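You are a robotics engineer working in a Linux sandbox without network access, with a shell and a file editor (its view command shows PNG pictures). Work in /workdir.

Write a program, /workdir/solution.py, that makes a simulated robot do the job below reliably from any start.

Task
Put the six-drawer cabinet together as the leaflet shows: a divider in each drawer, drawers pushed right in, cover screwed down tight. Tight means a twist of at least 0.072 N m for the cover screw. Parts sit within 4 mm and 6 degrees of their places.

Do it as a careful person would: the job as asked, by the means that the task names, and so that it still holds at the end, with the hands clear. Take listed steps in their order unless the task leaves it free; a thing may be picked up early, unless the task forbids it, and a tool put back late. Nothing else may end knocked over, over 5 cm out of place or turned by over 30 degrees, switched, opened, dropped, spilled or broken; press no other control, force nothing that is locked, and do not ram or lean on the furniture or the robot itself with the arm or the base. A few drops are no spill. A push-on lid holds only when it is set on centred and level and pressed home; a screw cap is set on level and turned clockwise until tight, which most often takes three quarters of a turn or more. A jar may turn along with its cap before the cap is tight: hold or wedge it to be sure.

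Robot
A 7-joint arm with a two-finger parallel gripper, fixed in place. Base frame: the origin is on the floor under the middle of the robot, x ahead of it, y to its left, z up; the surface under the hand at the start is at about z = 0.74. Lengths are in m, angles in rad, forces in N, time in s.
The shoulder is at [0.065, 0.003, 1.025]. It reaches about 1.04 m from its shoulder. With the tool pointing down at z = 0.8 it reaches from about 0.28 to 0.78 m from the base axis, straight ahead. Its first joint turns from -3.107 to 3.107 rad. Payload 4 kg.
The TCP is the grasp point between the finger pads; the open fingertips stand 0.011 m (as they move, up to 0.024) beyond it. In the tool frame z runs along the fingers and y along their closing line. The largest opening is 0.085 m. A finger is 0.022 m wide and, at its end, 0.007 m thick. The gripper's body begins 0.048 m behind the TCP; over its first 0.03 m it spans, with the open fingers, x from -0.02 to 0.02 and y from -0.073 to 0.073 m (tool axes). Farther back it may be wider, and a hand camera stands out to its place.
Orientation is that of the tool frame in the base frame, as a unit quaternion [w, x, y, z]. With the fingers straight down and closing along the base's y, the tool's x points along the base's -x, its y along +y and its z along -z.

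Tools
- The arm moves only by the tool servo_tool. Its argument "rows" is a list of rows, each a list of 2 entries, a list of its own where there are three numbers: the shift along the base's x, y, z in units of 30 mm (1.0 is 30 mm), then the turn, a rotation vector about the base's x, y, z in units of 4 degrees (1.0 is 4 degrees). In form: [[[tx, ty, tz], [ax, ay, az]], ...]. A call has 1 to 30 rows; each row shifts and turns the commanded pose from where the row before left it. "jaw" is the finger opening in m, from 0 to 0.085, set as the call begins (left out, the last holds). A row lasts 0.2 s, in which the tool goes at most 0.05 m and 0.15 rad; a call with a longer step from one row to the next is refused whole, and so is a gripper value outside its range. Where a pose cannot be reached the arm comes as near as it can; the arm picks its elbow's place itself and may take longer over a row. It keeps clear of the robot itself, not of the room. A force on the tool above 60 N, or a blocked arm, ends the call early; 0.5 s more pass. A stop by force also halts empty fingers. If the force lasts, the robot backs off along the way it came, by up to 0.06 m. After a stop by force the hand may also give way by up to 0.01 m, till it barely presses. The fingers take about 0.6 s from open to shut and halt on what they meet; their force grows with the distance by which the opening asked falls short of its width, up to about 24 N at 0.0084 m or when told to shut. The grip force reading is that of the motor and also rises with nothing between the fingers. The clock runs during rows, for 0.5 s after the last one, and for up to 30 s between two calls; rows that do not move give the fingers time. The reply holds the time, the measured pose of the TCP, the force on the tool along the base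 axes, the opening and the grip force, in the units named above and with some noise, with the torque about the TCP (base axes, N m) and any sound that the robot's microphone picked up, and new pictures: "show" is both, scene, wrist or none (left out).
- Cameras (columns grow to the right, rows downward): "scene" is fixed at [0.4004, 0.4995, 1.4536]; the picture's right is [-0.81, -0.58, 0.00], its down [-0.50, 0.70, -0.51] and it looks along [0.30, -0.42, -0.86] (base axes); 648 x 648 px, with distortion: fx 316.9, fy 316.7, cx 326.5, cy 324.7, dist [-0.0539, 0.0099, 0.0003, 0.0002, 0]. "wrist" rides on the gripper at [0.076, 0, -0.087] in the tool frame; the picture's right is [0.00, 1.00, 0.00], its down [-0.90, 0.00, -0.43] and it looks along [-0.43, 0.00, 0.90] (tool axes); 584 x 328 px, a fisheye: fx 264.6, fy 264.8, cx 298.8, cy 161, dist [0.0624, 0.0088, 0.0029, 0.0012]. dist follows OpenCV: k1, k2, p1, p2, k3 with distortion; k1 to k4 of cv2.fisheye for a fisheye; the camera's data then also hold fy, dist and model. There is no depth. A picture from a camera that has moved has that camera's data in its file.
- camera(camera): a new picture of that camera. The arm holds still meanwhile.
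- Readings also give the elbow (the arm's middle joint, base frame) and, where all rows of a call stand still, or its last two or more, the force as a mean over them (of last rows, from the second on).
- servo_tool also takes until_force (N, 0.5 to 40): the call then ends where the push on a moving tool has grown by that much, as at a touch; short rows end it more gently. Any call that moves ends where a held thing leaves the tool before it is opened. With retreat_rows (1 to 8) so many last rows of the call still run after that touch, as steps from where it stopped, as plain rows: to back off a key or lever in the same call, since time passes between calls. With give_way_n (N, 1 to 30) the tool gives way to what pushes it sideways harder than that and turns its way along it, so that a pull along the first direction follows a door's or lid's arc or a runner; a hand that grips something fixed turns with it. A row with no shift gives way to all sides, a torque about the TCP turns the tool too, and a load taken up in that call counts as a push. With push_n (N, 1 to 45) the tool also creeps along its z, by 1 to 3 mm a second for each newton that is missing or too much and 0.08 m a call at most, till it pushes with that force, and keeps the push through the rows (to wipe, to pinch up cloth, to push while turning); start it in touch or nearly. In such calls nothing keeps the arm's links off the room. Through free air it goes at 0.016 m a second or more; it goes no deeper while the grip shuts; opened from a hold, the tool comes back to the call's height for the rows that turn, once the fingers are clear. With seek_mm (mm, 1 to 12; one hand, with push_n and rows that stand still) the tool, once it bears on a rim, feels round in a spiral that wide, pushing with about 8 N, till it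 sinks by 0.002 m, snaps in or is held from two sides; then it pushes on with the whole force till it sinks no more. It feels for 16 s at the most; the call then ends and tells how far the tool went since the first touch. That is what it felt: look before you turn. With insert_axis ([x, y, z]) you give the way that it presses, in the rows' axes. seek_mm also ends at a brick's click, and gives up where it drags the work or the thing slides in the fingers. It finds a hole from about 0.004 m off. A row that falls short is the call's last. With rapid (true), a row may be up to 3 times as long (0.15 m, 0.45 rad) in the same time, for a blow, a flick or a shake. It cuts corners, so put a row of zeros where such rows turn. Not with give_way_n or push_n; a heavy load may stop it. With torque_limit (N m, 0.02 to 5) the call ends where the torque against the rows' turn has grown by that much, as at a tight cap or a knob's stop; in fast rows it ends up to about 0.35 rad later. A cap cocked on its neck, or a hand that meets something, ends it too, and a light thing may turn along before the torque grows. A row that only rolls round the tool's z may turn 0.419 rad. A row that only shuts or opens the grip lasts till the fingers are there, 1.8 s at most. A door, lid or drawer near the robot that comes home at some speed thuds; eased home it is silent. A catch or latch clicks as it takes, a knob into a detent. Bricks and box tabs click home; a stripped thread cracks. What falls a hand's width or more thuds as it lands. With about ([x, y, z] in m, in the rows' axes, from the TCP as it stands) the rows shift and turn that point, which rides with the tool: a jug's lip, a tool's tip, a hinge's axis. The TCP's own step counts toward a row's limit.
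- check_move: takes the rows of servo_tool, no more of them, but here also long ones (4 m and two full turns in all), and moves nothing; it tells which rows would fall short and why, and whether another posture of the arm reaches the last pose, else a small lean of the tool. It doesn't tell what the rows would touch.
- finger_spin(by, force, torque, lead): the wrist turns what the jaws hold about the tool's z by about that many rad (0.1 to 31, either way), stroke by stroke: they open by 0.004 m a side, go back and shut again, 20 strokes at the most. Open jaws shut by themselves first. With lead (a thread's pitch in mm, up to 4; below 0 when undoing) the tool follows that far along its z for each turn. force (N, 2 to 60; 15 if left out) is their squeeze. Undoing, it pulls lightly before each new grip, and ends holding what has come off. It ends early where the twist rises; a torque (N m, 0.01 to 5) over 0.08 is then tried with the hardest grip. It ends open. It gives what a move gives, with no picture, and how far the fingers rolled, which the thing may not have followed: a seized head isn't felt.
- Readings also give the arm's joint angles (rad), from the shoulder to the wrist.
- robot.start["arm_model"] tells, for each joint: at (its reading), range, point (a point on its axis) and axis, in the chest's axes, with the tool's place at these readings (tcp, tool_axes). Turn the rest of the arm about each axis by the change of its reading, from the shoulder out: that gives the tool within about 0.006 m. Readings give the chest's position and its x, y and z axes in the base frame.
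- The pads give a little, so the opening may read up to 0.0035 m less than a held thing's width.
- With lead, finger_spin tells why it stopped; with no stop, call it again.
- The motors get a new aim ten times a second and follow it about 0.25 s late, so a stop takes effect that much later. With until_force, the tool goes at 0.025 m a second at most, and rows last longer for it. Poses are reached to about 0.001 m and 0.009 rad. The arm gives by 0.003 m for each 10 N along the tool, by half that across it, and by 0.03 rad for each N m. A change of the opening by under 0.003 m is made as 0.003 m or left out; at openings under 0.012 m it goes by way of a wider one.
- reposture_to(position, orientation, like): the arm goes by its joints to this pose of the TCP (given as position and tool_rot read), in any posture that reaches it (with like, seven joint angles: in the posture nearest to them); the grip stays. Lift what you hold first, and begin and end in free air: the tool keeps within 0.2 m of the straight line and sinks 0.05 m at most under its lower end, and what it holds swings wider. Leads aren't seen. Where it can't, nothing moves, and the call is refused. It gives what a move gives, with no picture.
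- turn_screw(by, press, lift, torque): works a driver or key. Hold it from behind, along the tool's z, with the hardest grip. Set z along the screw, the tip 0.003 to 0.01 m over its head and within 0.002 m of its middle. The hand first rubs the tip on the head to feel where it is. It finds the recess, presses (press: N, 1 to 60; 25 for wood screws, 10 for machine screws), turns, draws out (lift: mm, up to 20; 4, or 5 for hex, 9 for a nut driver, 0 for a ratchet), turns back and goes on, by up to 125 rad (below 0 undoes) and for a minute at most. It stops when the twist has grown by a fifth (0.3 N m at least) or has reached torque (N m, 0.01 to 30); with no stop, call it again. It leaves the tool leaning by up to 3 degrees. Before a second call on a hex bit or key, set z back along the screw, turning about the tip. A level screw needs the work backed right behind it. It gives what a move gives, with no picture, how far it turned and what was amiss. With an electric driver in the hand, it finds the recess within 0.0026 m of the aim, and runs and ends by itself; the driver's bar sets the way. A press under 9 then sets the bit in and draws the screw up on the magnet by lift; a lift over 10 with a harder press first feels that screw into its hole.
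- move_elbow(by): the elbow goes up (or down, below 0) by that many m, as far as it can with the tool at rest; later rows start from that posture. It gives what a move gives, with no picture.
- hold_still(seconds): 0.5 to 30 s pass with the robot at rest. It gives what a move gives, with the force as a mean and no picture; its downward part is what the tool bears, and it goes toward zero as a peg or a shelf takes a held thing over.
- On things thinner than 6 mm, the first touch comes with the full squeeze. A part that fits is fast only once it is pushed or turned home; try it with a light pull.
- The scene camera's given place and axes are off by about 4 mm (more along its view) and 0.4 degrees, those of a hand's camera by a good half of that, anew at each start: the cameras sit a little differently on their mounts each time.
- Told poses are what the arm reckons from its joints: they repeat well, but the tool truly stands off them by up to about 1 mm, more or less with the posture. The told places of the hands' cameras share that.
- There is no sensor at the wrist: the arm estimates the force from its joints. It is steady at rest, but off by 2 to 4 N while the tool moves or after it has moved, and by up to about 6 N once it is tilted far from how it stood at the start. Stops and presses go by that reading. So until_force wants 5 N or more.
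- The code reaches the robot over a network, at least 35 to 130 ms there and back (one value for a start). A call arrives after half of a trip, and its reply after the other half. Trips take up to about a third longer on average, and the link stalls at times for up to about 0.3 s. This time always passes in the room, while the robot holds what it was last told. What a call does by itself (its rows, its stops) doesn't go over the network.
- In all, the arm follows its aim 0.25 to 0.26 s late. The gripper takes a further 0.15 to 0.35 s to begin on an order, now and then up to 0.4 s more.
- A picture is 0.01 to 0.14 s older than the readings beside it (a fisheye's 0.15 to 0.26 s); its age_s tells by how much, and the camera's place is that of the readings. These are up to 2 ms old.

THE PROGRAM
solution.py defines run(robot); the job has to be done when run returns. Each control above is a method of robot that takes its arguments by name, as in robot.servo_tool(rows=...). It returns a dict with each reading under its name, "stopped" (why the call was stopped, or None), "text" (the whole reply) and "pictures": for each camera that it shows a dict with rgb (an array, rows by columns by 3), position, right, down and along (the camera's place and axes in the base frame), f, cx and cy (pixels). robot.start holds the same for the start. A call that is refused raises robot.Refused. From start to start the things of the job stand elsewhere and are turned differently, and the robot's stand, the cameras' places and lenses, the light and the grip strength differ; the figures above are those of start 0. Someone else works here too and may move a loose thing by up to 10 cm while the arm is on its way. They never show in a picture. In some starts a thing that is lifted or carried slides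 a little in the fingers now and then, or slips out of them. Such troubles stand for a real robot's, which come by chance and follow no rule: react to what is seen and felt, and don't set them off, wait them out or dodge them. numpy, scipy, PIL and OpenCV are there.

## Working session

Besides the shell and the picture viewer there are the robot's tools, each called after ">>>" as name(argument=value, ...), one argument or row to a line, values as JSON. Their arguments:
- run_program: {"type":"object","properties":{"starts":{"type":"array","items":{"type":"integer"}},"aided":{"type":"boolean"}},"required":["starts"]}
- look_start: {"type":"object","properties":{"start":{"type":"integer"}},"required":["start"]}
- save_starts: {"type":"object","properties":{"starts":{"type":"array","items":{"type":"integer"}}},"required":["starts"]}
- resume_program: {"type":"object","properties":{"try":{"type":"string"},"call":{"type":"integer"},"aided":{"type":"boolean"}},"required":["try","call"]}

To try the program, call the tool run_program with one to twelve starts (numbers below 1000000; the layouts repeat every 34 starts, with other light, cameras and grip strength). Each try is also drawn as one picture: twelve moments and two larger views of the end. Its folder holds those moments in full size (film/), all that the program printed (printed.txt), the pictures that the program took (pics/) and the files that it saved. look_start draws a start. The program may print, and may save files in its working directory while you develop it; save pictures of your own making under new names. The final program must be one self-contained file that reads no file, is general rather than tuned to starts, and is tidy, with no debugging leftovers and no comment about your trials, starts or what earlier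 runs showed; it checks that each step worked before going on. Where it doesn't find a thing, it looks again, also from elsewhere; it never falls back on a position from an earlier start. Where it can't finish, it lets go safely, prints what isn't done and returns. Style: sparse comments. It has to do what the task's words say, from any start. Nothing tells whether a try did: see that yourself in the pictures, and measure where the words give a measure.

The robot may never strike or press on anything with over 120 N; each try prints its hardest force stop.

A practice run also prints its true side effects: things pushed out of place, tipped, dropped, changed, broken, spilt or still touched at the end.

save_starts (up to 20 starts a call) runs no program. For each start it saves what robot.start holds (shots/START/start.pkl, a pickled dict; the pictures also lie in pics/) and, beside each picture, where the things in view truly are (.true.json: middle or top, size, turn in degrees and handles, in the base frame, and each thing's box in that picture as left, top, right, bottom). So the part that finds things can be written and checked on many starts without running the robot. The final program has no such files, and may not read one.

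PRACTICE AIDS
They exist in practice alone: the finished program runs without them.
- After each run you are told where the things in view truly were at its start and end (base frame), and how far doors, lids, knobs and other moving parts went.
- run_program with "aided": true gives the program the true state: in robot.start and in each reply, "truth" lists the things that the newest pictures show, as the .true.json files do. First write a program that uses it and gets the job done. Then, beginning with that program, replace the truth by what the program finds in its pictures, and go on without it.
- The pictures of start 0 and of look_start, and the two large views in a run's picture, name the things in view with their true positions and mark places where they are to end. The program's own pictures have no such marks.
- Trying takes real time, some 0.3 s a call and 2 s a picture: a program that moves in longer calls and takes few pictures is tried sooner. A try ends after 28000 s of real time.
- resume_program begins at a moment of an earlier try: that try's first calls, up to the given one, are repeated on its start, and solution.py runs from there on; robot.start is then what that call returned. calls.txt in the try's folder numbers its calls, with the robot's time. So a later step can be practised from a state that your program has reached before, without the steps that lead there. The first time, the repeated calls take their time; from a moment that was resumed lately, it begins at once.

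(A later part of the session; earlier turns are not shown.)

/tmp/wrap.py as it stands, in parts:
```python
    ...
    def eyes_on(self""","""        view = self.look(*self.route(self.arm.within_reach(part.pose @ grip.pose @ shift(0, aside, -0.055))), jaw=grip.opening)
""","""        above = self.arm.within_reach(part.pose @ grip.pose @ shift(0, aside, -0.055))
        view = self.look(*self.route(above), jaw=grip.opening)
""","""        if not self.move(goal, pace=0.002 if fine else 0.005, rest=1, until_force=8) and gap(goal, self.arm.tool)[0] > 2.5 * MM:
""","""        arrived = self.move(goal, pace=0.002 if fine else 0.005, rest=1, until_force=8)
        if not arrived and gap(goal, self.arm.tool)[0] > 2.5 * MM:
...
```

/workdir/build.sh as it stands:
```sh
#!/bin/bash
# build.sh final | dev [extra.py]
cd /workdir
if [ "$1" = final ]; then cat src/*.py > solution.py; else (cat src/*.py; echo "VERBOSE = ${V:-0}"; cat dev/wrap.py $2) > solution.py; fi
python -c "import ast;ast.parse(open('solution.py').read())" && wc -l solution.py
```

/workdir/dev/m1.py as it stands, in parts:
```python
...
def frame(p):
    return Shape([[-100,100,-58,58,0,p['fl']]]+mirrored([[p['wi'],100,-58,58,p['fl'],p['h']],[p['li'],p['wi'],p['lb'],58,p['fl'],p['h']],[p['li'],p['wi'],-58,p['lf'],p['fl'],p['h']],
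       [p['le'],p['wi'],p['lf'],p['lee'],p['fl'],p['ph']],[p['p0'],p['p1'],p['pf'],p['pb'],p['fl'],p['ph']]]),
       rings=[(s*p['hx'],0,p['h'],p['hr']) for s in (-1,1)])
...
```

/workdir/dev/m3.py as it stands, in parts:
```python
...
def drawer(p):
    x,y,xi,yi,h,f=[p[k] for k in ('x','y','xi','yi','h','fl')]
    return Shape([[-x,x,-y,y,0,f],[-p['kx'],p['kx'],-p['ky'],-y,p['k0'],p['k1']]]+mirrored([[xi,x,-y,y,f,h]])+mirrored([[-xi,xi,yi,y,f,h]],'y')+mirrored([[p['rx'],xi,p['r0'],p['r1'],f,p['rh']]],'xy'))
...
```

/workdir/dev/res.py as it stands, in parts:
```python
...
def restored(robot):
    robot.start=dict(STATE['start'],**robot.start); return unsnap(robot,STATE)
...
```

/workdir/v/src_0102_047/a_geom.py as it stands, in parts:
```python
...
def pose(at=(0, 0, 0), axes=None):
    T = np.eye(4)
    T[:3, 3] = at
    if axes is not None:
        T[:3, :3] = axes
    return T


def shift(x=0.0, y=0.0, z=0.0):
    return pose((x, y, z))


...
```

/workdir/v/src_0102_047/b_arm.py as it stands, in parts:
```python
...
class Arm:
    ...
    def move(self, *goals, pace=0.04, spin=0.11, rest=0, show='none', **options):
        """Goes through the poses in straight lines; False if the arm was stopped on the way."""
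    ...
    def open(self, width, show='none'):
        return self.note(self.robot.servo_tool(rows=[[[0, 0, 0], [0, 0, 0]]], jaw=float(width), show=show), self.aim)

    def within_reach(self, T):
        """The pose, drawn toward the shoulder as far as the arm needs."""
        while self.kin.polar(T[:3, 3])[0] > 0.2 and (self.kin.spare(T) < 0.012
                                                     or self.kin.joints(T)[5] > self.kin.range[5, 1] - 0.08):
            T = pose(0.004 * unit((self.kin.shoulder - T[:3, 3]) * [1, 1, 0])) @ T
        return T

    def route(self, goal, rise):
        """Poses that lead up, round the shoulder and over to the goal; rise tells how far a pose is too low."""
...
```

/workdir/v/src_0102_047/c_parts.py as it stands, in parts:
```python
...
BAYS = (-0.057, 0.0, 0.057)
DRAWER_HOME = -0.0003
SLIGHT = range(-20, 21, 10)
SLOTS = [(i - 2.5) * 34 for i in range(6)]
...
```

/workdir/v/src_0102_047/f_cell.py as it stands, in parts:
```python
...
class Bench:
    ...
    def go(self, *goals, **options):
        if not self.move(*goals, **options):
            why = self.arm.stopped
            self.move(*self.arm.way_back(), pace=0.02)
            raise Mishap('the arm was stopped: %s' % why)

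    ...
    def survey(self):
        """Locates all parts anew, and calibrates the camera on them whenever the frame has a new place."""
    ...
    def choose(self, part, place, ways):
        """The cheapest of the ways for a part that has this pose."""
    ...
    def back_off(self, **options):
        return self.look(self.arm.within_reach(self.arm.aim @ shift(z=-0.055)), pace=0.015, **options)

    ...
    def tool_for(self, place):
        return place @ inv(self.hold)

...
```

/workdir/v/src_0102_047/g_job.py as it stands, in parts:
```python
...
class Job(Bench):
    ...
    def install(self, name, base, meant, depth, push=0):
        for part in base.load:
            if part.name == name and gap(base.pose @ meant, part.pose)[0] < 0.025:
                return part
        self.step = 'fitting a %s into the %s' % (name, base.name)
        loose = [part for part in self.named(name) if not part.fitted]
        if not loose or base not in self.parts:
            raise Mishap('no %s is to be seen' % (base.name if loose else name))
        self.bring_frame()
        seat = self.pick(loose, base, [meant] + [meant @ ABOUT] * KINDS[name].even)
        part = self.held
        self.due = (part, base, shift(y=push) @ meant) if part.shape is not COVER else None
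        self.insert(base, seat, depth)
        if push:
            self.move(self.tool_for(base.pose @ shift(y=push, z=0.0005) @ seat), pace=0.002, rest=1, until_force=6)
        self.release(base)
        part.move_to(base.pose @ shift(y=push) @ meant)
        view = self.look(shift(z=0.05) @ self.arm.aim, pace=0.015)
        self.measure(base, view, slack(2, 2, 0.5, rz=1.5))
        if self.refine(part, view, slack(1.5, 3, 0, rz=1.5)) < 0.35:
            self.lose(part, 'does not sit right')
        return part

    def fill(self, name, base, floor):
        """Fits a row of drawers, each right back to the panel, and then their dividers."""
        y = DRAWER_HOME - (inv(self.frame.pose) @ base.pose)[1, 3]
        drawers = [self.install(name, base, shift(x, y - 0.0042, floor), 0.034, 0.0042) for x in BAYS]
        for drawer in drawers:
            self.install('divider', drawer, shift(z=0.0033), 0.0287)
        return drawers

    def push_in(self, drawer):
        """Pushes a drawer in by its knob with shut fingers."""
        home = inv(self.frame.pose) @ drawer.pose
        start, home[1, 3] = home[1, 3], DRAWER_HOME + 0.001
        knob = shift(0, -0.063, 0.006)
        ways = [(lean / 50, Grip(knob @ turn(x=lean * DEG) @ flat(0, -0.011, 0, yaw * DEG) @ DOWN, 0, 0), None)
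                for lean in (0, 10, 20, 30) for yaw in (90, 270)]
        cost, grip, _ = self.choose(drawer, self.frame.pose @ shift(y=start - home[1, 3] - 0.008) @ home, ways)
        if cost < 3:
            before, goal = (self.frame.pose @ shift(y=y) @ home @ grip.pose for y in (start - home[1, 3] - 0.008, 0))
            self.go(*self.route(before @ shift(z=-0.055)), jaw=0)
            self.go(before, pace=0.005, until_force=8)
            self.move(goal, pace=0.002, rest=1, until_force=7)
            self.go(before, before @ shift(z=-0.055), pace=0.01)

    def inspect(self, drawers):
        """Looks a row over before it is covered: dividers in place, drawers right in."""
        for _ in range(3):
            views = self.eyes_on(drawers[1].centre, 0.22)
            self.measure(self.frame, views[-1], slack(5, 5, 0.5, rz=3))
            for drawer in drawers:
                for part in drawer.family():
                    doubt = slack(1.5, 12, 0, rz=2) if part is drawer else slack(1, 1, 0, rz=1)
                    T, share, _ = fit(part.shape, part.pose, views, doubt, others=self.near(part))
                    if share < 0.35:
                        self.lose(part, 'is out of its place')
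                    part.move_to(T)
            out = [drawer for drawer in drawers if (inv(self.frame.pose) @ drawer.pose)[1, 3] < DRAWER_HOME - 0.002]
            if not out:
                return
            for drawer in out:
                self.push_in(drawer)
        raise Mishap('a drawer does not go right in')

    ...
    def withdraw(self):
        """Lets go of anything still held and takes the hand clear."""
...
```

```bash
cd /workdir; sed -n 272,436p src/f_cell.py
```

```text
                    extra = self.clash(end, grip.opening, part)
                else:
                    # From over a side wall the camera would not see into the cabinet.
                    extra = 0.5 * (abs(apply(inv(self.frame.pose) @ end, MOUNT[:3, 3])[0]) > 0.1)
                if self.strain(end) <= 1:
                    costs.append((self.strain(end) + extra + grip.cost + 0.05 * self.roll(end), grip, seat))
            ways += sorted(costs, key=lambda way: way[0])[:1]
        return ways

    def choose(self, part, place, ways):
        """The cheapest of the ways for a part that has this pose."""
        options = []
        for cost, grip, end in ways:
            start = place @ grip.pose
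            if grip.suits(place, self.height) and self.strain(start) <= 1:
                options.append((cost + self.strain(start) + 0.05 * self.roll(start), grip, end))
        best = np.inf, None, None
        for cost, grip, end in sorted(options, key=lambda option: option[0]):
            if cost < best[0]:
                start = place @ grip.pose
                cost += max(self.clash(T, grip.opening, part)
                            for T in (start, start @ shift(z=-0.055), shift(z=0.05) @ start))
                best = min(best, (cost, grip, end), key=lambda option: option[0])
        return best

    def measure(self, part, view, doubt):
        """Fits a standing part to a picture, first as one with all that it is joined to."""
        root = part.root()
        others = [other for other in self.near(root) if other.root() is not root]
        if root.shape is SCREW and not view.shows(root.centre[None], others)[0]:
            return
        if root.shape is SCREW and abs(root.pose[2, 2]) < 0.5 and doubt[0] > 2 * MM:
            doubt = slack(1.5, 1.5, 0, rz=3)
            spot = np.r_[root.centre[:2], root.pose[2, 3] - LYING[2, 3]]
            guesses = root.pose, lying_screw([view], spot, self.tone, others)[0]
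            root.move_to(max(guesses, key=lambda T: fit(SCREW, T, [view], doubt, pose(apply(T, SCREW.centre)), others)[1]))
        guesses = [root.pose @ shift(x) for x in (BAYS if root.shape is SHELF else [0])]
        fits = [fit(root.whole(), T, [view], doubt, pose(apply(T, root.shape.centre)), others) for T in guesses]
        T, share, count = max(fits, key=lambda r: r[1])
        if share < 0.35 or count < 12:
            root.misses += 1
            if root.misses % 2 == 0 and (root.kind.grips or root.shape is STAND and root.load):
                self.lose((root.load or [root])[0], 'is not where it was')
            raise Mishap('the %s is not where it was' % root.name)
        root.move_to(T)
        if root.load:
            self.refine(part, view, slack(1, 1, 0, rz=0.7))

    def refine(self, part, view, doubt):
        T, share, count = fit(part.shape, part.pose, [view], doubt, others=self.near(part))
        if share > 0.4 and count > 15:
            part.move_to(T)
        return share

    def measure_held(self, view, ends=True):
        part, grip = self.held, self.grip
        pivot, edge_on = view.tool @ shift(z=fingertip(grip.width) - 0.008), part.kind.holder and grip.width < 0.004
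        if grip.sort and (edge_on or part.shape is SCREW):
            return
        T, others = view.tool @ self.hold, self.near(part)
        if edge_on:
            T, share, count = fit(part.shape, T, [view], slack(0, 1, 0, 0.3, 0, 0.8), pivot, others)
        elif part.shape is SCREW:
            close, wide = (fit(SCREW, T, [view], slack(x, 0.7, 0.5, 1.5, 3), pivot, others) for x in (1.5, 5))
            T, share, count = wide if wide[1] > close[1] + 0.15 else close
        else:
            T, share, count = fit_held(part.shape, T, view, pivot, others)
        if share < 0.3 and count > 12:
            raise Mishap('the %s is not in the hand as meant' % part.name)
        if edge_on and ends:
            end = plate_end(part, T, view, self.tone)
            if abs(end + (grip.pose @ self.hold)[0, 3] * (part.shape is PANEL)) > 2.3 * MM:
                raise Slid('the %s has slid in the fingers' % part.name)
            T = T @ shift(end * (part.shape is PANEL))
        self.hold = inv(view.tool) @ T
        part.move_to(T)

    def sight(self, part, grip):
        """Goes over a part and makes sure of its pose from there."""
        aside = 0.03 if part.kind.holder and part.base else 0
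        if aside and part.shape is PANEL:
            views = self.eyes_on(part.centre, 0.22, 3)
            self.measure(part.base, views[-1], slack(7, 7, 0.5, rz=3))
            part.move_to(fit(PANEL, part.pose, views, slack(12, 1, 0, 1.5, 0, 1), others=self.near(part))[0])
        above = self.arm.within_reach(part.pose @ grip.pose @ shift(0, aside, -0.055))
        view = self.look(*self.route(above), jaw=grip.opening)
        if part.fallen:
            self.refine(part, view, slack(0.5, 0.5, 0.5, 0.3, 0.3, 0.3))
            return
        self.measure(part.base or part, view, slack(7, 7, 0.5, rz=3))
        doubt = slack(8 if part.shape is DIVIDER else 1, 1.2, 0, rz=1.5)
        if part.base and self.refine(part, view, doubt) < (0.2 if part.shape is SCREW else 0.4):
            self.lose(part, 'is not in its holder')
        if not part.kind.even and facing(part.shape, part.pose, [view], self.near(part)) < -0.1:
            part.move_to(part.pose @ ABOUT)
            raise Slid('the %s faces the other way' % part.name)

    def take(self, part, grip):
        self.sight(part, grip)
        if self.choose(part, part.pose, [(0, grip, None)])[0] >= 3:
            raise Slid('the %s has come to lie awkwardly' % part.name)
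        goal, fine = part.pose @ grip.pose, part.shape is SCREW or part.fallen
        self.go(goal @ shift(z=-0.045), goal @ shift(z=-0.03), pace=0.015)
        if fine:
            view = self.look(goal @ shift(z=-0.006), pace=0.005, until_force=8)
            if part.shape is SCREW:
                self.measure(part.base or part, view, slack(1.5, 1.5, 0.3, rz=2))
            goal = part.pose @ grip.pose
            self.go(shift(z=0.002) @ goal)
            self.arm.settle(shift(z=0.002) @ goal, [fingertip(grip.width) * UP], 0.5 * MM)
            goal = shift(z=goal[2, 3] - self.arm.tool[2, 3]) @ self.arm.aim
        arrived = self.move(goal, pace=0.002 if fine else 0.005, rest=1, until_force=8)
        if not arrived and gap(goal, self.arm.tool)[0] > 2.5 * MM:
            raise Mishap('the fingers meet something at the %s' % part.name)
        if arrived and part.shape is SCREW and grip.sort:
            self.move(shift(z=-0.003) @ goal, pace=0.001, until_force=5)
        self.arm.open(0, 'wrist')
        view = self.view()
        self.held, self.hold, self.grip, self.span = part, inv(view.tool) @ part.pose, grip, self.arm.width
        self.hold[1, 3] = inv(grip.pose)[1, 3]
        # A screw that is merely to be moved may swing round as the fingers shut.
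        least = 0.003 if part.shape is SCREW and grip.sort else max(0.5 * grip.width, grip.width - 0.004)
        try:
            if not least < self.span < grip.width + 0.002:
                raise Mishap('the fingers have missed the %s' % part.name)
            self.measure_held(view, False)
        except Mishap as mishap:
            self.release(part.base)
            part.misses += 1
            if part.kind.grips:
                self.lose(part, 'is not taken')
            raise mishap
        self.origin = part.base and (part.base, inv(part.base.pose) @ part.pose)
        part.rest_on(None)
        self.go(shift(z=0.035) @ self.arm.aim, pace=0.008)

    def release(self, base):
        self.arm.open(self.grip.opening - 0.003)
        self.held.rest_on(base)
        self.held = None

    def back_off(self, **options):
        return self.look(self.arm.within_reach(self.arm.aim @ shift(z=-0.055)), pace=0.015, **options)

    def slot_in(self, holder, seat):
        """Lowers the held plate into a slot of its holder, feeling for the slot if it bears on the rim."""
        def over(rise):
            return self.tool_for(holder.pose @ shift(z=rise) @ seat)

        def proud():
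            return (self.arm.tool - over(0))[2, 3]

        depth = TOPS[holder.name] - apply(seat, self.held.shape.corners)[:, 2].min()
        for attempt in range(3):
            view = self.look(*([] if attempt else self.route(over(depth + 0.045))), over(depth + 0.045))
            self.measure_held(view, False)
            self.measure(holder, view, slack(7, 7, 0.5, rz=3))
            self.measure(holder, self.look(over(depth + 0.017), pace=0.01), slack(2, 2, 0.5, rz=1))
            self.move(over(depth + 0.007), pace=0.005, until_force=8)
            self.arm.settle(over(depth + 0.007), [self.hold[:3, 3]], 0.4 * MM)
            self.move(shift(z=-depth - 0.008) @ self.arm.aim, pace=0.003, until_force=7)
            if proud() > 0.0025:
                self.move(rest=3, push_n=8, seek_mm=2.5, insert_axis=[0, 0, -1])
            if proud() < 0.7 * depth:
                return
```

```bash
cd /workdir; cat dev/q56.py; cat dev/mk.py; cat dev/r.sh; cat dev/wrap.py | head -80; ls runs | tail -20
```

```text
exec(open('/workdir/dev/fv.py').read())
load(sys.argv[1]); a,b=int(sys.argv[2]),int(sys.argv[3])
TR={e[1]:e[2] for e in LOG if e[0]=='truth'}; F=None; last=None
for i,e in enumerate(LOG):
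    if e[0]=='fit' and isinstance(e[2],str) and e[2]=='FRAME': F=e[8][0]
    if e[0]=='fit' and isinstance(e[2],str) and e[2]=='DRAWER' and a<=e[1]<=b and e[1] in TR and F is not None and e[5] is not None and e[5][1]>0.01:
        t=TR[e[1]]; tf=[x for x in t if 'frame' in x['name']]
        Ft=flat(*tf[0]['centre'][:2],F[2,3],tf[0]['yaw']*DEG)
        if Ft[:3,0]@F[:3,0]<0: Ft=Ft@ABOUT
        D=inv(F)@e[8][0]
        if e[1]!=last: print(); print(e[1],'true',' '.join('%s%s t%s'%(x['name'][8:11] if 'panel' in x['name'] else 'd',(apply(inv(Ft),x['centre'])*1e3+[0,6.5*('blue' in x['name']),0]).round(1)[:2],x['tilt']) for x in t if 'blue' in x['name'] and np.linalg.norm(apply(inv(Ft),x['centre']))<.1 or 'panel' in x['name'] and 'back' in x['name']),'| bel',end=' ')
        last=e[1]; print('#%d'%i,(D[:2,3]*1e3).round(1),'%.2f'%e[8][1],end=' ')
# mk.py run call main.py -> dev/res.py : embeds the last snapshot before the call
import sys,pickle,base64,zlib,glob,numpy as np
run,call=sys.argv[1],int(sys.argv[2])
LOG=pickle.load(open(f'/workdir/runs/{run}/log.pkl','rb'))
S=[e for e in LOG if e[0]=='snap' and e[1]<=call][-1]; print('snap at',S[1]); S=S[2]
st=pickle.load(open('/workdir/shots/%d/start.pkl'%(int(run.split('start')[1])%34),'rb'))
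S['start']={k:st[k] for k in ('arm_model','chest axes','chest position')}
open('/workdir/dev/res.py','w').write('import base64,zlib\nSTATE=pickle.loads(zlib.decompress(base64.b64decode(%r)))\n'%base64.b64encode(zlib.compress(pickle.dumps(S)))
 +"def restored(robot):\n    robot.start=dict(STATE['start'],**robot.start); return unsnap(robot,STATE)\n"+open(sys.argv[3]).read())
#!/bin/bash
# compact report
for d in "$@"; do for r in /workdir/runs/$d; do echo "== $(basename $r)"; python - $r <<'P'
import sys,re
L=open(sys.argv[1]+'/log.txt').read().split('\n'); out=[]; taps=0; infeel=0
for l in L:
    t=l[11:].strip(); c=l[:4].strip()
    if t.startswith('feel_in'): infeel=1; taps=0
    if infeel and t.startswith('touch'): taps+=1; continue
    if infeel and (t.startswith('release') or 'MISHAP' in t): infeel=0; out.append('taps%d'%taps)
    if t.startswith('head'): out.append('h'+t[5:])
    elif 'finger_spin' in t: out.append('s'+re.search(r'rolled: (\S+?)\|',t+'|').group(1)[:4]+('!' if 'twist' in t or 'hard' in t else ''))
    elif t.startswith('touch'): out.append('T%s:%s'%(c,t.split('z')[-1][:-2]))
    elif t.startswith('take'): out.append('['+t[5:8]+']')
    elif t.startswith('MISHAP'): out.append('\n %s !! %s'%(c,t[10:90]))
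    elif t.startswith('!') and 'stops so far' not in t[:40]: out.append('\n %s %s'%(c,t[:75]))
    elif t.startswith(('transfer','lay_down','put_back','push_in','REFUSED','drag','slide')): out.append('<%s %s>'%(c,t[:50]))
    elif t.startswith('LOCATE'): out.append('\n %s %s'%(c,re.sub(r'spot.*?\] ','',t)[:-3]))
    elif t.startswith('lying') and 'lying' not in (out or [''])[-1][:0]: out.append('ly'+t.split()[-1])
    elif t.startswith(('END','PRINT','cpu','RESULT')): out.append('\n %s %s'%(l[:10],t[:400]))
print(' '.join(out))
P
done; done


# ---- dev logging
import pickle, traceback, time
FUSE = [None]; JOB = [None]; PLAN = [lambda part: None]; LOG = []; LINES = []; CALL = [0]; TRUTH = [None]; NOW = [0]
def say(*a): LINES.append('%4d %5.0f ' % (CALL[0], NOW[0]) + ' '.join(str(x) for x in a))
def six(D): return '(%.1f %.1f %.1f | %.1f %.1f %.1f)' % (*(D[:3, 3] * 1e3), *(rotvec(D) / DEG))
SHN = {id(v): k for k, v in list(globals().items()) if isinstance(v, Shape)}
class Spy:
    def __init__(s, r): s.r = r; s.start = r.start; s.Refused = r.Refused
    def drop(s, k):
        rows = k['rows']
        if FUSE[0] >= len(rows): FUSE[0] -= len(rows); return s.r.servo_tool(**k)
        n, FUSE[0] = FUSE[0], None; Z = [[[0, 0, 0], [0, 0, 0]]]
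        if n: s.r.servo_tool(**dict(k, rows=rows[:n], show='none')); CALL[0] += 1
        s.r.servo_tool(rows=(rows[n:n + 3] + Z * 3)[:3], jaw=min(0.085, JOB[0].grip.width + 0.012), until_force=10) if 'until_force' in k else s.r.servo_tool(rows=(rows[n:n + 3] + Z * 3)[:3], jaw=min(0.085, JOB[0].grip.width + 0.012))
        s.r.servo_tool(rows=Z * 3); CALL[0] += 2
        rep = s.r.servo_tool(rows=Z, jaw=0, show=k.get('show', 'none')); rep['stopped'] = 'INJECTED at z %.0f' % (rep['position'][2] * 1e3 - 740); return rep
    def __getattr__(s, n):
        f = getattr(s.r, n)
        def g(**k):
            try: rep = s.drop(k) if n == 'servo_tool' and FUSE[0] is not None and JOB[0].held and 'jaw' not in k else f(**k)
            except s.Refused as e: say('REFUSED', n, str(e)[:200]); raise
            CALL[0] += 1; NOW[0] = rep.get('time', NOW[0])
            if rep.get('truth'): TRUTH[0] = rep['truth']; LOG.append(('truth', CALL[0], rep['truth']))
            for p in (rep.get('pictures') or {}).values(): p['call'] = CALL[0]
            extra = [l for l in rep.get('text', '').split('\n') if not l.startswith(('time', 'position', 'tool_rot', 'force:', 'torque:', 'width', 'grasp_force', 'joint angles', 'elbow', 'chest', 'truth', 'pictures', 'picture', 'mean force', 'joints allow', 'force stops', 'stops so far')) and l.strip()]
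            if 'as much as was asked' in (rep.get('stopped') or ''): say('  touch', rep['stopped'][11:17], 'z%.1f' % (rep['position'][2] * 1e3 - 740))
            elif rep.get('stopped') or extra: say('  !', n, 'z%.0f' % (rep.get('position', [0, 0, 0])[2] * 1e3 - 740), (rep.get('stopped') or '')[:60], '|'.join(e for e in extra if not e.startswith('stopped'))[:130])
            LOG.append(('call', CALL[0], n, k, {a: b for a, b in rep.items() if a not in ('pictures', 'truth', 'text')}))
            return rep
        return g
_View = View.__init__
def _vi(s, reply, *a, **k):
    _View(s, reply, *a, **k); picture = s.lens; s.call = picture.get('call', 0)
    LOG.append(('view', s.call, dict({a: b for a, b in picture.items() if a != 'rgb'}, tcp=reply['position']), s.width))
View.__init__ = _vi
_fit = fit; QUIET = [0]
def nm(sh): return SHN.get(id(sh)) or (sh.boxes, sh.points, sh.tangents)
def lab(sh): return SHN.get(id(sh), 'whole%d' % len(sh.boxes))
def fit(shape, T, views, doubt, pivot=None, others=(), **k):
    r = _fit(shape, T, views, doubt, pivot, others, **k); P = T if pivot is None else pivot
    if not QUIET[0]:
        say('   fit', len(LOG), lab(shape), six(inv(P) @ r[0] @ inv(T) @ P), '%.2f/%d' % r[1:3])
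        LOG.append(('fit', CALL[0], nm(shape), T, [(v.call, v.camera) for v in views], doubt, pivot, [(SHN.get(id(o.shape)), o.pose) for o in others], r))
    return r
def quiet(f):
    def g(*a, **k):
        QUIET[0] += 1
        try: return f(*a, **k)
        finally: QUIET[0] -= 1
    return g
_fh = quiet(fit_held)
def fit_held(shape, T, view, pivot, others):
    r = _fh(shape, T, view, pivot, others); P = pivot
    say('   HELD', len(LOG), SHN.get(id(shape)), six(inv(P) @ r[0] @ inv(T) @ P), '%.2f/%d' % r[1:3])
    LOG.append(('fit', CALL[0], SHN.get(id(shape)), T, [(view.call, view.camera)], None, pivot, [(SHN.get(id(o.shape)), o.pose) for o in others], r))
    return r
_pe = plate_end
def plate_end(*a):
    r = _pe(*a); say('   end %.1f' % (r * 1e3)); return r
_cal = quiet(calibrate)
def calibrate(*a):
    r = _cal(*a); say('calibrate', six(inv(MOUNT) @ r[0]), round(r[1], 4)); return r
_facing = facing
def facing(shape, *a):
    r = _facing(shape, *a)
    if not QUIET[0]: say('   facing', SHN.get(id(shape)), round(r, 2))
    return r
_find = quiet(Bench.find)
def _c(s, part, *a):
    r = _find(s, part, *a); T = part.pose; FOUND.append('%s %.2f(%.0f,%.0f,%.0f)' % (part.name[:5], r, T[0, 3] * 1e3, T[1, 3] * 1e3, yaw_of(T) / DEG)); return r
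Bench.find = _c; FOUND = []
_sv = Bench.survey
def _s(s, *a):
    try: return _sv(s, *a)
    finally: say('found', ' '.join(FOUND)); FOUND.clear()
Bench.survey = _s
_move = Arm.move
def _m(s, *g, **k):
044_start31
044_start33
044_start55
045_start31
046_start108
046_start109
046_start110
046_start111
046_start118
046_start121
046_start124
046_start126
047_start109
047_start112
047_start113
047_start114
047_start115
047_start118
047_start121
047_start124
```

```bash
cd /workdir; python dev/q56.py 047_start124 120 330 2>&1 | cut -c1-260 | head -50; grep -n "push_in\|MISHAP" runs/047_start124/log.txt | head -30; ls dev/*.py | tr '\n' ' '; cat dev/m13.py | head -30
```

```text
242 true bac[-0.3 51.4] t0 d[-56.6  -0.4] t0 d[-1.1 -0.7] t0 d[56.5 -2.7] t0 | bel #731 [-56.2  -0.9] 0.69 #733 [-0.3 -0.9] 0.69 #735 [56.6 -2.4] 0.69 
246 true bac[-0.3 51.4] t0 d[-56.6  -0.4] t0 d[-1.1 -0.7] t0 d[56.5 -2.7] t0 | bel #749 [-56.2  -0.9] 0.69 #751 [-0.6 -0.7] 0.67 #753 [56.6 -2.4] 0.68 
250 true bac[-0.3 51.4] t0 d[-56.6  -0.4] t0 d[-1.1 -0.7] t0 d[56.5 -2.7] t0 | bel #767 [-56.2  -1.1] 0.68 #769 [-0.6 -1. ] 0.68 #771 [56.6 -2.6] 0.70 
266 true bac[-0.3 51.4] t0 d[-56.6  -0.4] t0 d[-1.1 -0.7] t0 d[56.5 -2.7] t0 | bel #821 [-56.4  -1.3] 0.66 #823 [-0.1 -1.2] 0.69 #825 [56.9 -2.7] 0.70 
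270 true bac[-0.3 51.4] t0 d[-56.6  -0.4] t0 d[-1.1 -0.7] t0 d[56.5 -2.7] t0 | bel #839 [-57.1  -1.1] 0.69 #841 [-1.  -1.1] 0.71 #843 [56.2 -2.6] 0.64 
274 true bac[-0.3 51.4] t0 d[-56.6  -0.4] t0 d[-1.1 -0.7] t0 d[56.5 -2.7] t0 | bel #857 [-56.5  -1.1] 0.68 #859 [-0.9 -1. ] 0.71 #861 [56.5 -2.5] 0.70 
289 true bac[-0.3 51.4] t0 d[-56.6  -0.4] t0 d[-1.1 -0.7] t0 d[56.5 -2.7] t0 | bel #909 [-56.5  -1. ] 0.68 #911 [-0.8 -0.9] 0.68 #913 [56.5 -2.5] 0.68 
293 true bac[-0.3 51.4] t0 d[-56.6  -0.4] t0 d[-1.1 -0.7] t0 d[56.5 -2.7] t0 | bel #927 [-56.6  -1.4] 0.68 #929 [-0.6 -1.2] 0.69 #931 [56.6 -2.9] 0.69 
297 true bac[-0.3 51.4] t0 d[-56.6  -0.4] t0 d[-1.1 -0.7] t0 d[56.5 -2.7] t0 | bel #945 [-56.   -1.1] 0.67 #947 [-0.6 -0.9] 0.70 #949 [56.7 -2.5] 0.67 
312 true bac[-0.3 51.4] t0 d[-56.6  -0.4] t0 d[-1.1 -0.7] t0 d[56.5 -2.7] t0 | bel #997 [-56.2  -1.1] 0.69 #999 [-0.7 -1. ] 0.69 #1001 [56.6 -2.5] 0.69 
316 true bac[-0.3 51.4] t0 d[-56.6  -0.4] t0 d[-1.1 -0.7] t0 d[56.5 -2.7] t0 | bel #1015 [-56.7  -1.5] 0.66 #1017 [-0.8 -1.2] 0.69 #1019 [56.5 -2.9] 0.69 
320 true bac[-0.3 51.4] t0 d[-56.6  -0.4] t0 d[-1.1 -0.7] t0 d[56.5 -2.7] t0 | bel #1033 [-56.3  -1. ] 0.68 #1035 [-0.8 -0.9] 0.70 #1037 [56.6 -2.5] 0.69 
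87: 110   270   MISHAP in take the blue drawer is not taken
109: 155   418   MISHAP in take the blue drawer has slipped out
206: 242   629 push_in blue drawer
215: 246   647 push_in blue drawer
224: 250   665 push_in blue drawer
225: 250   665   MISHAP in inspect a drawer does not go right in
237: 266   714 push_in blue drawer
246: 270   732 push_in blue drawer
255: 274   750 push_in blue drawer
256: 274   750   MISHAP in inspect a drawer does not go right in
268: 289   796 push_in blue drawer
277: 293   814 push_in blue drawer
286: 297   832 push_in blue drawer
287: 297   832   MISHAP in inspect a drawer does not go right in
299: 312   878 push_in blue drawer
308: 316   896 push_in blue drawer
317: 320   915 push_in blue drawer
318: 320   915   MISHAP in inspect a drawer does not go right in
330: 335   960 push_in blue drawer
339: 339   979 push_in blue drawer
348: 343   997 push_in blue drawer
349: 343   997   MISHAP in inspect a drawer does not go right in
361: 359  1045 push_in blue drawer
451: 453  1281   MISHAP in set_down the yellow drawer has slipped out
465: 489  1398   MISHAP in take the yellow drawer has slipped out
733: 737  2270   MISHAP in take the screw has slipped out
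dev/base.py dev/base2.py dev/c1.py dev/c2.py dev/c3.py dev/c4.py dev/c5.py dev/c6.py dev/calls.py dev/cam.py dev/e1.py dev/e2.py dev/e3.py dev/ed.py dev/ends.py dev/endv.py dev/fv.py dev/grid.py dev/kin.py dev/lib.py dev/lv.py dev/ly.py dev/m1.py dev/m10.py dev/m11.py dev/m12.py dev/m13.py dev/m14.py dev/m15.py dev/m16.py dev/m2.py dev/m3.py dev/m4.py dev/m5.py dev/m6.py dev/m7.py dev/m8.py dev/m9.py dev/meas.py dev/mk.py dev/mont.py dev/off.py dev/q1.py dev/q10.py dev/q11.py dev/q12.py dev/q13.py dev/q14.py dev/q15.py dev/q16.py dev/q17.py dev/q18.py dev/q19.py dev/q2.py dev/q20.py dev/q21.py dev/q22.py dev/q23.py dev/q24.py dev/q25.py dev/q26.py dev/q27.py dev/q28.py dev/q29.py dev/q3.py dev/q30.py dev/q4.py dev/q40.py dev/q41.py dev/q42.py dev/q43.py dev/q44.py dev/q45.py dev/q46.py dev/q47.py dev/q48.py dev/q49.py dev/q5.py dev/q50.py dev/q51.py dev/q52.py dev/q53.py dev/q54.py dev/q55.py dev/q56.py dev/q6.py dev/q7.py dev/q8.py dev/q9.py dev/res.py dev/sc.py dev/st13.py dev/tab.py dev/tab2.py dev/tl.py dev/up.py dev/vw.py dev/wrap.py def MAIN(robot):
    rng = np.random.default_rng(int(abs(robot.start['pictures']['wrist']['f'] * 1000)))
    seen = set()
    def plan(part):
        if part in seen or part.name == 'frame': return None
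        seen.add(part)
        return int(rng.integers(0, 28)) if rng.random() < {'divider': .12, 'blue drawer': .12, 'yellow drawer': .12, 'screw': .45}.get(part.name, .25) else None
    PLAN[0] = plan
    J = Job(robot)
    say('RESULT', J.work(), J.step); J.withdraw()
```

```bash
cd /workdir; cat dev/ed.py; python - <<'E'
import re
s=open('src/g_job.py').read()
a=s.index("    def push_in(self, drawer):"); b=s.index("    def inspect(self, drawers):")
s=s[:a]+'''    def push_in(self, drawer):
        """Takes a drawer by its front wall again and pushes it home."""
        cost, grip, _ = self.choose(drawer, drawer.pose, [(grip.cost, grip, None) for grip in drawer.kind.grips])
        if cost < 3:
            start, way = drawer.pose @ grip.pose, self.standing_out(drawer) + OVERTRAVEL
            self.go(*self.route(self.arm.within_reach(start @ shift(z=-0.055))), jaw=grip.opening)
            self.go(start @ shift(z=-0.025), start, pace=0.005, until_force=8)
            self.arm.open(0)
            self.move(pose(way * self.frame.pose[:3, 1]) @ self.arm.aim, pace=0.002, rest=1, until_force=7)
            self.arm.open(grip.opening)
            self.back_off()

    def standing_out(self, drawer):
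        return DRAWER_HOME - (inv(self.frame.pose) @ drawer.pose)[1, 3]

'''+s[b:]
s=s.replace('''        for _ in range(3):
            views = self.eyes_on(drawers[1].centre, 0.22)''','''        for leeway in (0.0017, 0.0022, 0.003):
            views = self.eyes_on(drawers[1].centre, 0.22)''')
s=s.replace("out = [drawer for drawer in drawers if (inv(self.frame.pose) @ drawer.pose)[1, 3] < DRAWER_HOME - 0.002]","out = [drawer for drawer in drawers if self.standing_out(drawer) > leeway]")
s=s.replace("            self.move(self.tool_for(base.pose @ shift(y=push, z=0.0005) @ seat), pace=0.002, rest=1, until_force=6)","            home = base.pose @ shift(y=push + OVERTRAVEL, z=0.0005) @ seat\n            self.move(self.tool_for(home), pace=0.002, rest=1, until_force=6)")
open('src/g_job.py','w').write(s)
s=open('src/c_parts.py').read()
s=s.replace("DRAWER_HOME = -0.0003\n","DRAWER_HOME, OVERTRAVEL = -0.0003, 0.001\n")
open('src/c_parts.py','w').write(s)
E
cat dev/m16.py; sed -n 80,140p dev/wrap.py
```

```text
def sub(p,*pairs):
    p='/workdir/src/'+p; s=open(p).read()
    for a,b in zip(pairs[::2],pairs[1::2]):
        assert s.count(a)==1,(p,a,s.count(a)); s=s.replace(a,b)
    open(p,'w').write(s)
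def MAIN(robot):
    J = restored(robot); J.survey(); cover = J.named('cover')[0]; screw = J.screw; allg = screw.kind.grips
    for n in range(8):
        try:
            if screw in J.parts: J.parts.remove(screw)
            screw.rest_on(None); place, holder = J.find_screw(); screw.pose, screw.fallen = place, False; screw.rest_on(holder); J.parts.append(screw)
            if not holder: say('TRIAL not in rack'); break
            x = apply(inv(holder.pose), screw.centre)[0]
            screw.kind.grips = grips((0, 0, 12.5), range(0, 360, 30), 8.5, [18 if n % 4 < 3 else -18])
            hole = shift(0.094 * (-1) ** n, 0, 0.007); c = CALL[0]
            seat = J.pick([screw], cover, [hole @ turn(z=yaw * DEG) for yaw in range(0, 360, 20)]); say('TRIAL taken w', J.arm.width, 'q', J.arm.joints.round(2))
            J.feel_in(cover, seat); say('TRIAL in', n, round((screw.pose[2, 3] - (cover.pose @ hole)[2, 3]) * 1e3, 1), CALL[0] - c)
            if n == 7:
                J.release(cover); screw.pose = cover.pose @ hole @ shift(z=-0.009); J.go(shift(z=0.02) @ J.arm.aim, pace=0.008); J.tighten(screw, cover, hole); break
            J.go(shift(z=0.02) @ J.arm.aim, pace=0.003)
            dest = min((holder.pose @ flat(0.018 * np.sign(x), 0.127, 0.0062, a * DEG) for a in range(0, 360, 15)), key=lambda p: J.strain(J.tool_for(p)) + 0.1 * J.roll(J.tool_for(p)))
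            view = J.look(*J.route(J.tool_for(shift(z=0.03) @ dest))); before = holder.pose; J.measure(holder, view, slack(3, 3, .3, rz=1)); dest = holder.pose @ inv(before) @ dest
            J.go(J.tool_for(shift(z=0.009) @ dest), pace=0.005); J.arm.settle(J.tool_for(shift(z=0.009) @ dest), [J.hold[:3, 3]], 0.3 * MM)
            J.move(shift(z=-0.009) @ J.arm.aim, pace=0.001, until_force=5); J.release(None); J.back_off()
        except Mishap as e:
            say('TRIAL FAIL', e); J.recover(e)
    J.withdraw()
def _m(s, *g, **k):
    r = _move(s, *g, **k)
    if g and VERBOSE: say('   mv', 'err', six(inv(pose(g[-1][:3, 3])) @ s.tool @ inv(pose(axes=g[-1][:3, :3]))), 'z%.1f' % (s.tool[2, 3] * 1e3 - 740), 'F', s.force.round(1).tolist(), 'w%.1f' % (s.width * 1e3), 'q%.1f %.1f' % (s.joints[2], s.joints[6]))
    return r
Arm.move = _m
_settle = Arm.settle
def _st(s, goal, points, tol):
    global VERBOSE
    c, v, VERBOSE = CALL[0], VERBOSE, 0; e = lambda: np.linalg.norm((apply(goal, points) - apply(s.tool, points))[:, :2], axis=1).max() * 1e3
    a = e(); r = _settle(s, goal, points, tol); VERBOSE = v; say('   settle %.2f -> %.2f in %d' % (a, e(), CALL[0] - c)); return r
Arm.settle = _st
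def trace(cls, n):
    f = getattr(cls, n)
    def g(s, *a, **k):
        JOB[0] = s
        if n in ('install', 'screw_in') and not s.held and not (LOG[-1][0] == 'snap'): LOG.append(('snap', CALL[0], snap(s)))
        if n == 'take': FUSE[0] = None; a[0].t0 = NOW[0]
        if n != 'install': say(n, *[x.name if isinstance(x, Part) else x if isinstance(x, (str, int)) else 'w%.0f c%.2f %s' % (x.width * 1e3, x.cost, x.sort) if isinstance(x, Grip) else '' for x in a])
        c = CALL[0]
        try: r = f(s, *a, **k)
        except Exception as e:
            if not isinstance(e, (Mishap, s.robot.Refused)): raise KeyboardInterrupt(' '.join(traceback.format_exc().split())[-400:])
            if not hasattr(e, 'said'): e.said = 1; say('  MISHAP in', n, e)
            raise
        if n == 'take': FUSE[0] = PLAN[0](a[0])
        if n == 'release': FUSE[0] = None
        if n == 'install' and CALL[0] > c: say('  => ', r.name, six(inv(s.frame.pose) @ r.pose))
        return r
    setattr(cls, n, g)
for n in ('take', 'insert', 'release', 'install', 'fetch', 'put_back', 'slot_in', 'lay_down', 'recover', 'set_down', 'screw_in', 'tighten', 'find_screw', 'feel_in', 'transfer', 'inspect', 'push_in', 'hunt', 'drag', 'slide'):
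    trace(Job, n)
_loc = quiet(locate)
def locate(part, views, far, spot, plan, parts):
    t = time.process_time(); r = _loc(part, views, far, spot, plan, parts); height, table = plan.height, plan.table
    say('LOCATE', len(LOG), part.name, 'spot', (spot * 1e3).round().tolist(), 'at', (apply(r[0], part.shape.centre) * 1e3).round(1).tolist(), 'up', r[0][2, :3].round(2).tolist(), 'merit %.2f' % r[1], '%.0fs' % (time.process_time() - t))
    LOG.append(('locate', CALL[0], part.name, [(v.call, v.camera) for v in views], spot, height, table, [(p.name, p.pose) for p in parts], r, [(v.call, v.camera) for v in far]))
    return r
_hh = Job.head_height
def _h(s, *a):
    r = _hh(s, *a); say('head', r and round(r * 1e3, 1)); return r
Job.head_height = _h
_ls = lying_screw
def lying_screw(*a):
    r = _ls(*a); say('   lying', apply(r[0], SCREW.centre)[:2].round(4).tolist(), round(np.arctan2(r[0][1, 2], r[0][0, 2]) / DEG), round(float(r[1]), 2), round(float(r[2]), 2)); return r
_sp = Plan.specks
def _k(s, *a):
    r = _sp(s, *a); say('specks', a[0], [(round(float(c), 1), *p[:2].round(3).tolist()) for c, p in sorted(r, key=lambda x: -x[0])[:6]]); return r
Plan.specks = _k
def snap(J):
    al = list(dict.fromkeys(J.kit + J.parts))
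    return dict(mount=J.mount, height=J.height, tone=J.tone, worked=J.worked, room=J.room, clutter=np.float16(J.fixtures.data), tight=[al.index(p) for p in J.tight],
                parts=[(p.name, p.pose, al.index(p.base) if p.base else -1, p.fallen, p in J.parts) for p in al])
def unsnap(robot, S):
    J = Job(robot); J.mount, J.height, J.tone, J.worked, J.clutter = S['mount'], S['height'], S['tone'], S['worked'], cKDTree(np.float64(S['clutter']))
    al = J.kit + [Part(p[0]) for p in S['parts'][len(J.kit):]]; J.fixtures = J.clutter; J.room = S['room']; J.tight = [al[i] for i in S['tight']]
    for p, (n, T, b, f, k) in zip(al, S['parts']): p.pose, p.fallen = T, f; p.rest_on(al[b] if b >= 0 else None)
    J.parts = [p for p, r in zip(al, S['parts']) if r[4]]; return J
_sv2 = Bench.survey
def _s2(s):
    if s.fixtures is not None: LOG.append(('snap', CALL[0], snap(s)))
    return _sv2(s)
```

```bash
cd /workdir; cat > dev/m17.py <<'E'
def MAIN(robot):
    J = restored(robot); J.survey()
    drawers = J.fill('blue drawer', J.frame, 0.0156)
    J.inspect(drawers)
    base = J.install('shelf', J.frame, shift(0, -0.0025, 0.0498), 0.0382)
    J.inspect(J.fill('yellow drawer', base, 0.0035))
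    J.withdraw()
E
python dev/mk.py 047_start124 238 dev/m17.py; V=1 ./build.sh dev dev/res.py; sed -n 195,208p runs/047_start124/log.txt | cut -c1-140; sed -n 140,170p dev/wrap.py
```

```text
snap at 224
2308 solution.py
 239   617    fit 720 DIVIDER (0.2 0.0 -0.0 | 0.0 0.0 0.2) 0.89/61
 239   617   =>  divider (57.1 -1.8 18.9 | -0.0 0.0 0.1)
 239   617 inspect 
 242   629    fit 729 whole49 (0.0 -0.5 0.4 | -0.0 -0.0 0.4) 0.71/602
 242   629    fit 730 FRAME (0.1 0.1 -0.0 | -0.0 0.0 -0.1) 0.72/529
 242   629    fit 731 DRAWER (0.6 -0.6 -0.0 | -0.0 0.0 0.1) 0.69/492
 242   629    fit 732 DIVIDER (-0.3 0.3 0.0 | 0.0 0.0 -0.2) 0.83/108
 242   629    fit 733 DRAWER (0.4 -0.4 -0.0 | -0.0 0.0 -0.4) 0.69/613
 242   629    fit 734 DIVIDER (0.2 0.2 0.0 | 0.0 -0.0 0.0) 0.83/112
 242   629    fit 735 DRAWER (-0.2 -0.6 -0.0 | -0.0 0.0 -0.3) 0.69/324
 242   629    fit 736 DIVIDER (-0.1 -0.2 0.0 | -0.0 0.0 -0.3) 0.84/76
 242   629 push_in blue drawer
 246   647    fit 747 whole49 (-0.2 -0.0 0.1 | -0.0 -0.0 -0.1) 0.72/605
 246   647    fit 748 FRAME (0.0 -0.1 -0.0 | -0.0 0.0 0.0) 0.71/527
    return _sv2(s)
Bench.survey = _s2
_print = print
def print(*a): say('PRINT', *a); _print(*a)
_run = run
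def run(robot):
    t = time.process_time()
    try: (MAIN if 'MAIN' in globals() else _run)(Spy(robot))
    except (Exception, KeyboardInterrupt): say('END', ' '.join(traceback.format_exc().split())[-500:]); _print(LINES[-1][-70:])
    import resource; say('cpu', round(time.process_time() - t), 'MB', resource.getrusage(resource.RUSAGE_SELF).ru_maxrss // 1024)
    open('log.txt', 'w').write('\n'.join(LINES) + '\n'); pickle.dump(LOG, open('log.pkl', 'wb'))
```

>>> resume_program(
  try="047_start124",
  call=224,
  aided=true,
)

```text
start 124: the program ran to its end; ended at 839 s after 99 calls; force stops 0; side effects: none; picture: runs/048_start124/film.png
truly, at the start (base frame, m): cabinet frame middle [0.74, -0.074, 0.786], turned 8.0 degrees; cabinet back panel middle [0.591, -0.315, 0.78], turned -107.0 degrees; cabinet shelf middle [0.803, -0.272, 0.758], turned -109.0 degrees; blue plastic drawer middle [0.562, 0.219, 0.756], turned -86.0 degrees; white divider middle [0.537, 0.105, 0.758], turned -80.0 degrees; blue plastic drawer middle [0.552, 0.408, 0.756], turned -123.0 degrees; white divider middle [0.57, 0.111, 0.758], turned -80.0 degrees; blue plastic drawer middle [0.69, 0.297, 0.756], turned -96.0 degrees; white divider middle [0.603, 0.117, 0.758], turned -80.0 degrees; yellow plastic drawer middle [0.559, 0.301, 0.756], turned -90.0 degrees; white divider middle [0.637, 0.123, 0.758], turned -80.0 degrees; yellow plastic drawer middle [0.719, 0.218, 0.756], turned -90.0 degrees; white divider middle [0.67, 0.129, 0.758], turned -80.0 degrees; yellow plastic drawer middle [0.691, 0.445, 0.756], turned -13.0 degrees; white divider middle [0.704, 0.135, 0.758], turned -80.0 degrees; cabinet cover middle [0.545, -0.078, 0.762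], turned 89.0 degrees
truly, at the end (base frame, m): cabinet frame middle [0.687, -0.038, 0.786], turned 83.0 degrees; cabinet back panel middle [0.636, -0.032, 0.791], turned 83.0 degrees; cabinet shelf middle [0.69, -0.039, 0.808], turned -97.0 degrees; yellow plastic drawer middle [0.555, 0.299, 0.756], turned -90.0 degrees; white divider middle [0.637, 0.123, 0.758], turned -80.0 degrees; yellow plastic drawer middle [0.687, -0.096, 0.81], turned 83.0 degrees; white divider middle [0.67, 0.129, 0.758], turned -80.0 degrees; yellow plastic drawer middle [0.691, 0.445, 0.756], turned -13.0 degrees; white divider middle [0.704, 0.135, 0.758], turned -80.0 degrees; cabinet cover middle [0.545, -0.078, 0.762], turned 89.0 degrees; cover screw middle [0.82, 0.052, 0.743], turned -95.0 degrees; cover screw middle [0.748, 0.124, 0.754], turned -80.0 degrees; slotted divider block middle [0.641, 0.123, 0.747], turned -80.0 degrees
(part.name, why)) <run_path>.Mishap: the yellow drawer has slipped out
```

```bash
cd /workdir; grep -n -A14 "push_in" runs/048_start124/log.txt | cut -c1-150 | head -40; python dev/q56.py 048_start124 0 60 2>&1 | cut -c1-220 | head; tail -12 runs/048_start124/log.txt | cut -c1-160
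```

```text
55:  32   668 push_in blue drawer
56-  33   671    mv err (-0.1 -0.9 -0.5 | -0.2 -0.1 0.1) z113.3 F [0.3, -0.4, -1.6] w18.0 q-0.1 1.4
57-  34   674    mv err (0.1 -0.7 -0.4 | -0.2 -0.2 0.1) z58.4 F [0.3, -0.4, 1.4] w18.0 q-0.1 1.4
58-  36   677    mv err (0.4 -0.3 -0.4 | 0.2 0.2 0.1) z58.4 F [0.7, -0.9, 0.5] w2.7 q-0.1 1.4
59-  38   680    mv err (0.6 -0.4 -0.2 | 0.2 0.2 0.1) z113.6 F [-0.1, 0.4, -0.2] w18.0 q-0.1 1.4
60-  40   689    mv err (-0.5 -0.3 0.0 | 0.0 -0.1 -0.1) z152.7 F [0.0, -0.7, -0.1] w50.0 q0.5 -1.6
61-  42   697    mv err (-0.2 -1.0 -0.5 | 0.0 0.0 0.3) z141.4 F [0.6, -1.0, -0.3] w50.0 q0.1 1.2
62-  42   697    fit 131 whole49 (-0.2 0.2 0.1 | -0.0 -0.0 -0.1) 0.69/604
63-  42   697    fit 132 FRAME (0.1 -0.1 -0.0 | -0.0 0.0 0.1) 0.69/525
64-  42   697    fit 133 DRAWER (-0.3 -0.0 -0.0 | -0.0 0.0 -0.0) 0.66/495
65-  42   697    fit 134 DIVIDER (0.1 0.0 0.0 | 0.0 0.0 -0.0) 0.82/108
66-  42   697    fit 135 DRAWER (-0.4 -0.0 0.0 | -0.0 -0.0 0.1) 0.69/570
67-  42   697    fit 136 DIVIDER (-0.1 0.0 0.0 | 0.0 -0.0 -0.1) 0.83/112
68-  42   697    fit 137 DRAWER (-0.3 2.4 -0.0 | -0.0 0.0 -0.2) 0.74/302
69-  42   697    fit 138 DIVIDER (-0.1 0.3 0.0 | 0.0 0.0 0.1) 0.86/76

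32 true bac[-0.3 51.4] t0 d[-56.6  -0.4] t0 d[-1.1 -0.7] t0 d[56.7 -3.7] t0 | bel #102 [-55.9  -1. ] 0.69 #104 [-0.3 -0.9] 0.68 #106 [56.5 -2.7] 0.70 
42 true bac[-0.3 51.4] t0 d[-56.6  -0.4] t0 d[-1.1 -0.7] t0 d[56.3 -0.7] t0 | bel #133 [-56.3  -1. ] 0.66 #135 [-0.7 -0.9] 0.69 #137 [56.2 -0.2] 0.74 
  94   831    fit 312 DRAWER (0.3 -1.3 -0.2 | 0.0 -0.0 -0.0) 0.84/364
  94   831    facing DRAWER 0.36
  95   832    mv err (0.5 0.2 1.0 | 0.1 -0.1 0.0) z72.6 F [-0.2, 0.3, 0.7] w18.0 q0.0 1.0
  96   835    mv err (0.0 -0.4 0.2 | 0.1 -0.1 0.0) z41.8 F [-0.9, -0.8, 0.4] w18.0 q0.0 1.0
  97   836    HELD 320 DRAWER (0.1 0.1 -0.1 | -0.2 0.1 0.2) 0.73/270
  98   838    mv err (0.6 0.2 1.0 | 0.1 -0.1 0.0) z77.6 F [0.4, -0.9, -0.8] w3.6 q-0.0 1.0
  98   838 insert shelf  
  99   839   ! servo_tool z112 stopped in row 2: the held thing left the tool; the commande 
  99   839    mv err (-222.7 346.6 -54.0 | 0.6 0.1 -172.6) z112.3 F [0.7, -0.3, -0.2] w0.0 q-0.0 1.0
  99   839   MISHAP in insert the yellow drawer has slipped out
  99   839 END , over(clear)) File "solution.py", line 1233, in look self.go(*goals, rest=2, show='wrist', **options) ~~~~~~~^^^^^^^^^^^^^^^^^^^^^^^^^^^^^^^^^^^
  99   839 cpu 30 MB 232
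```

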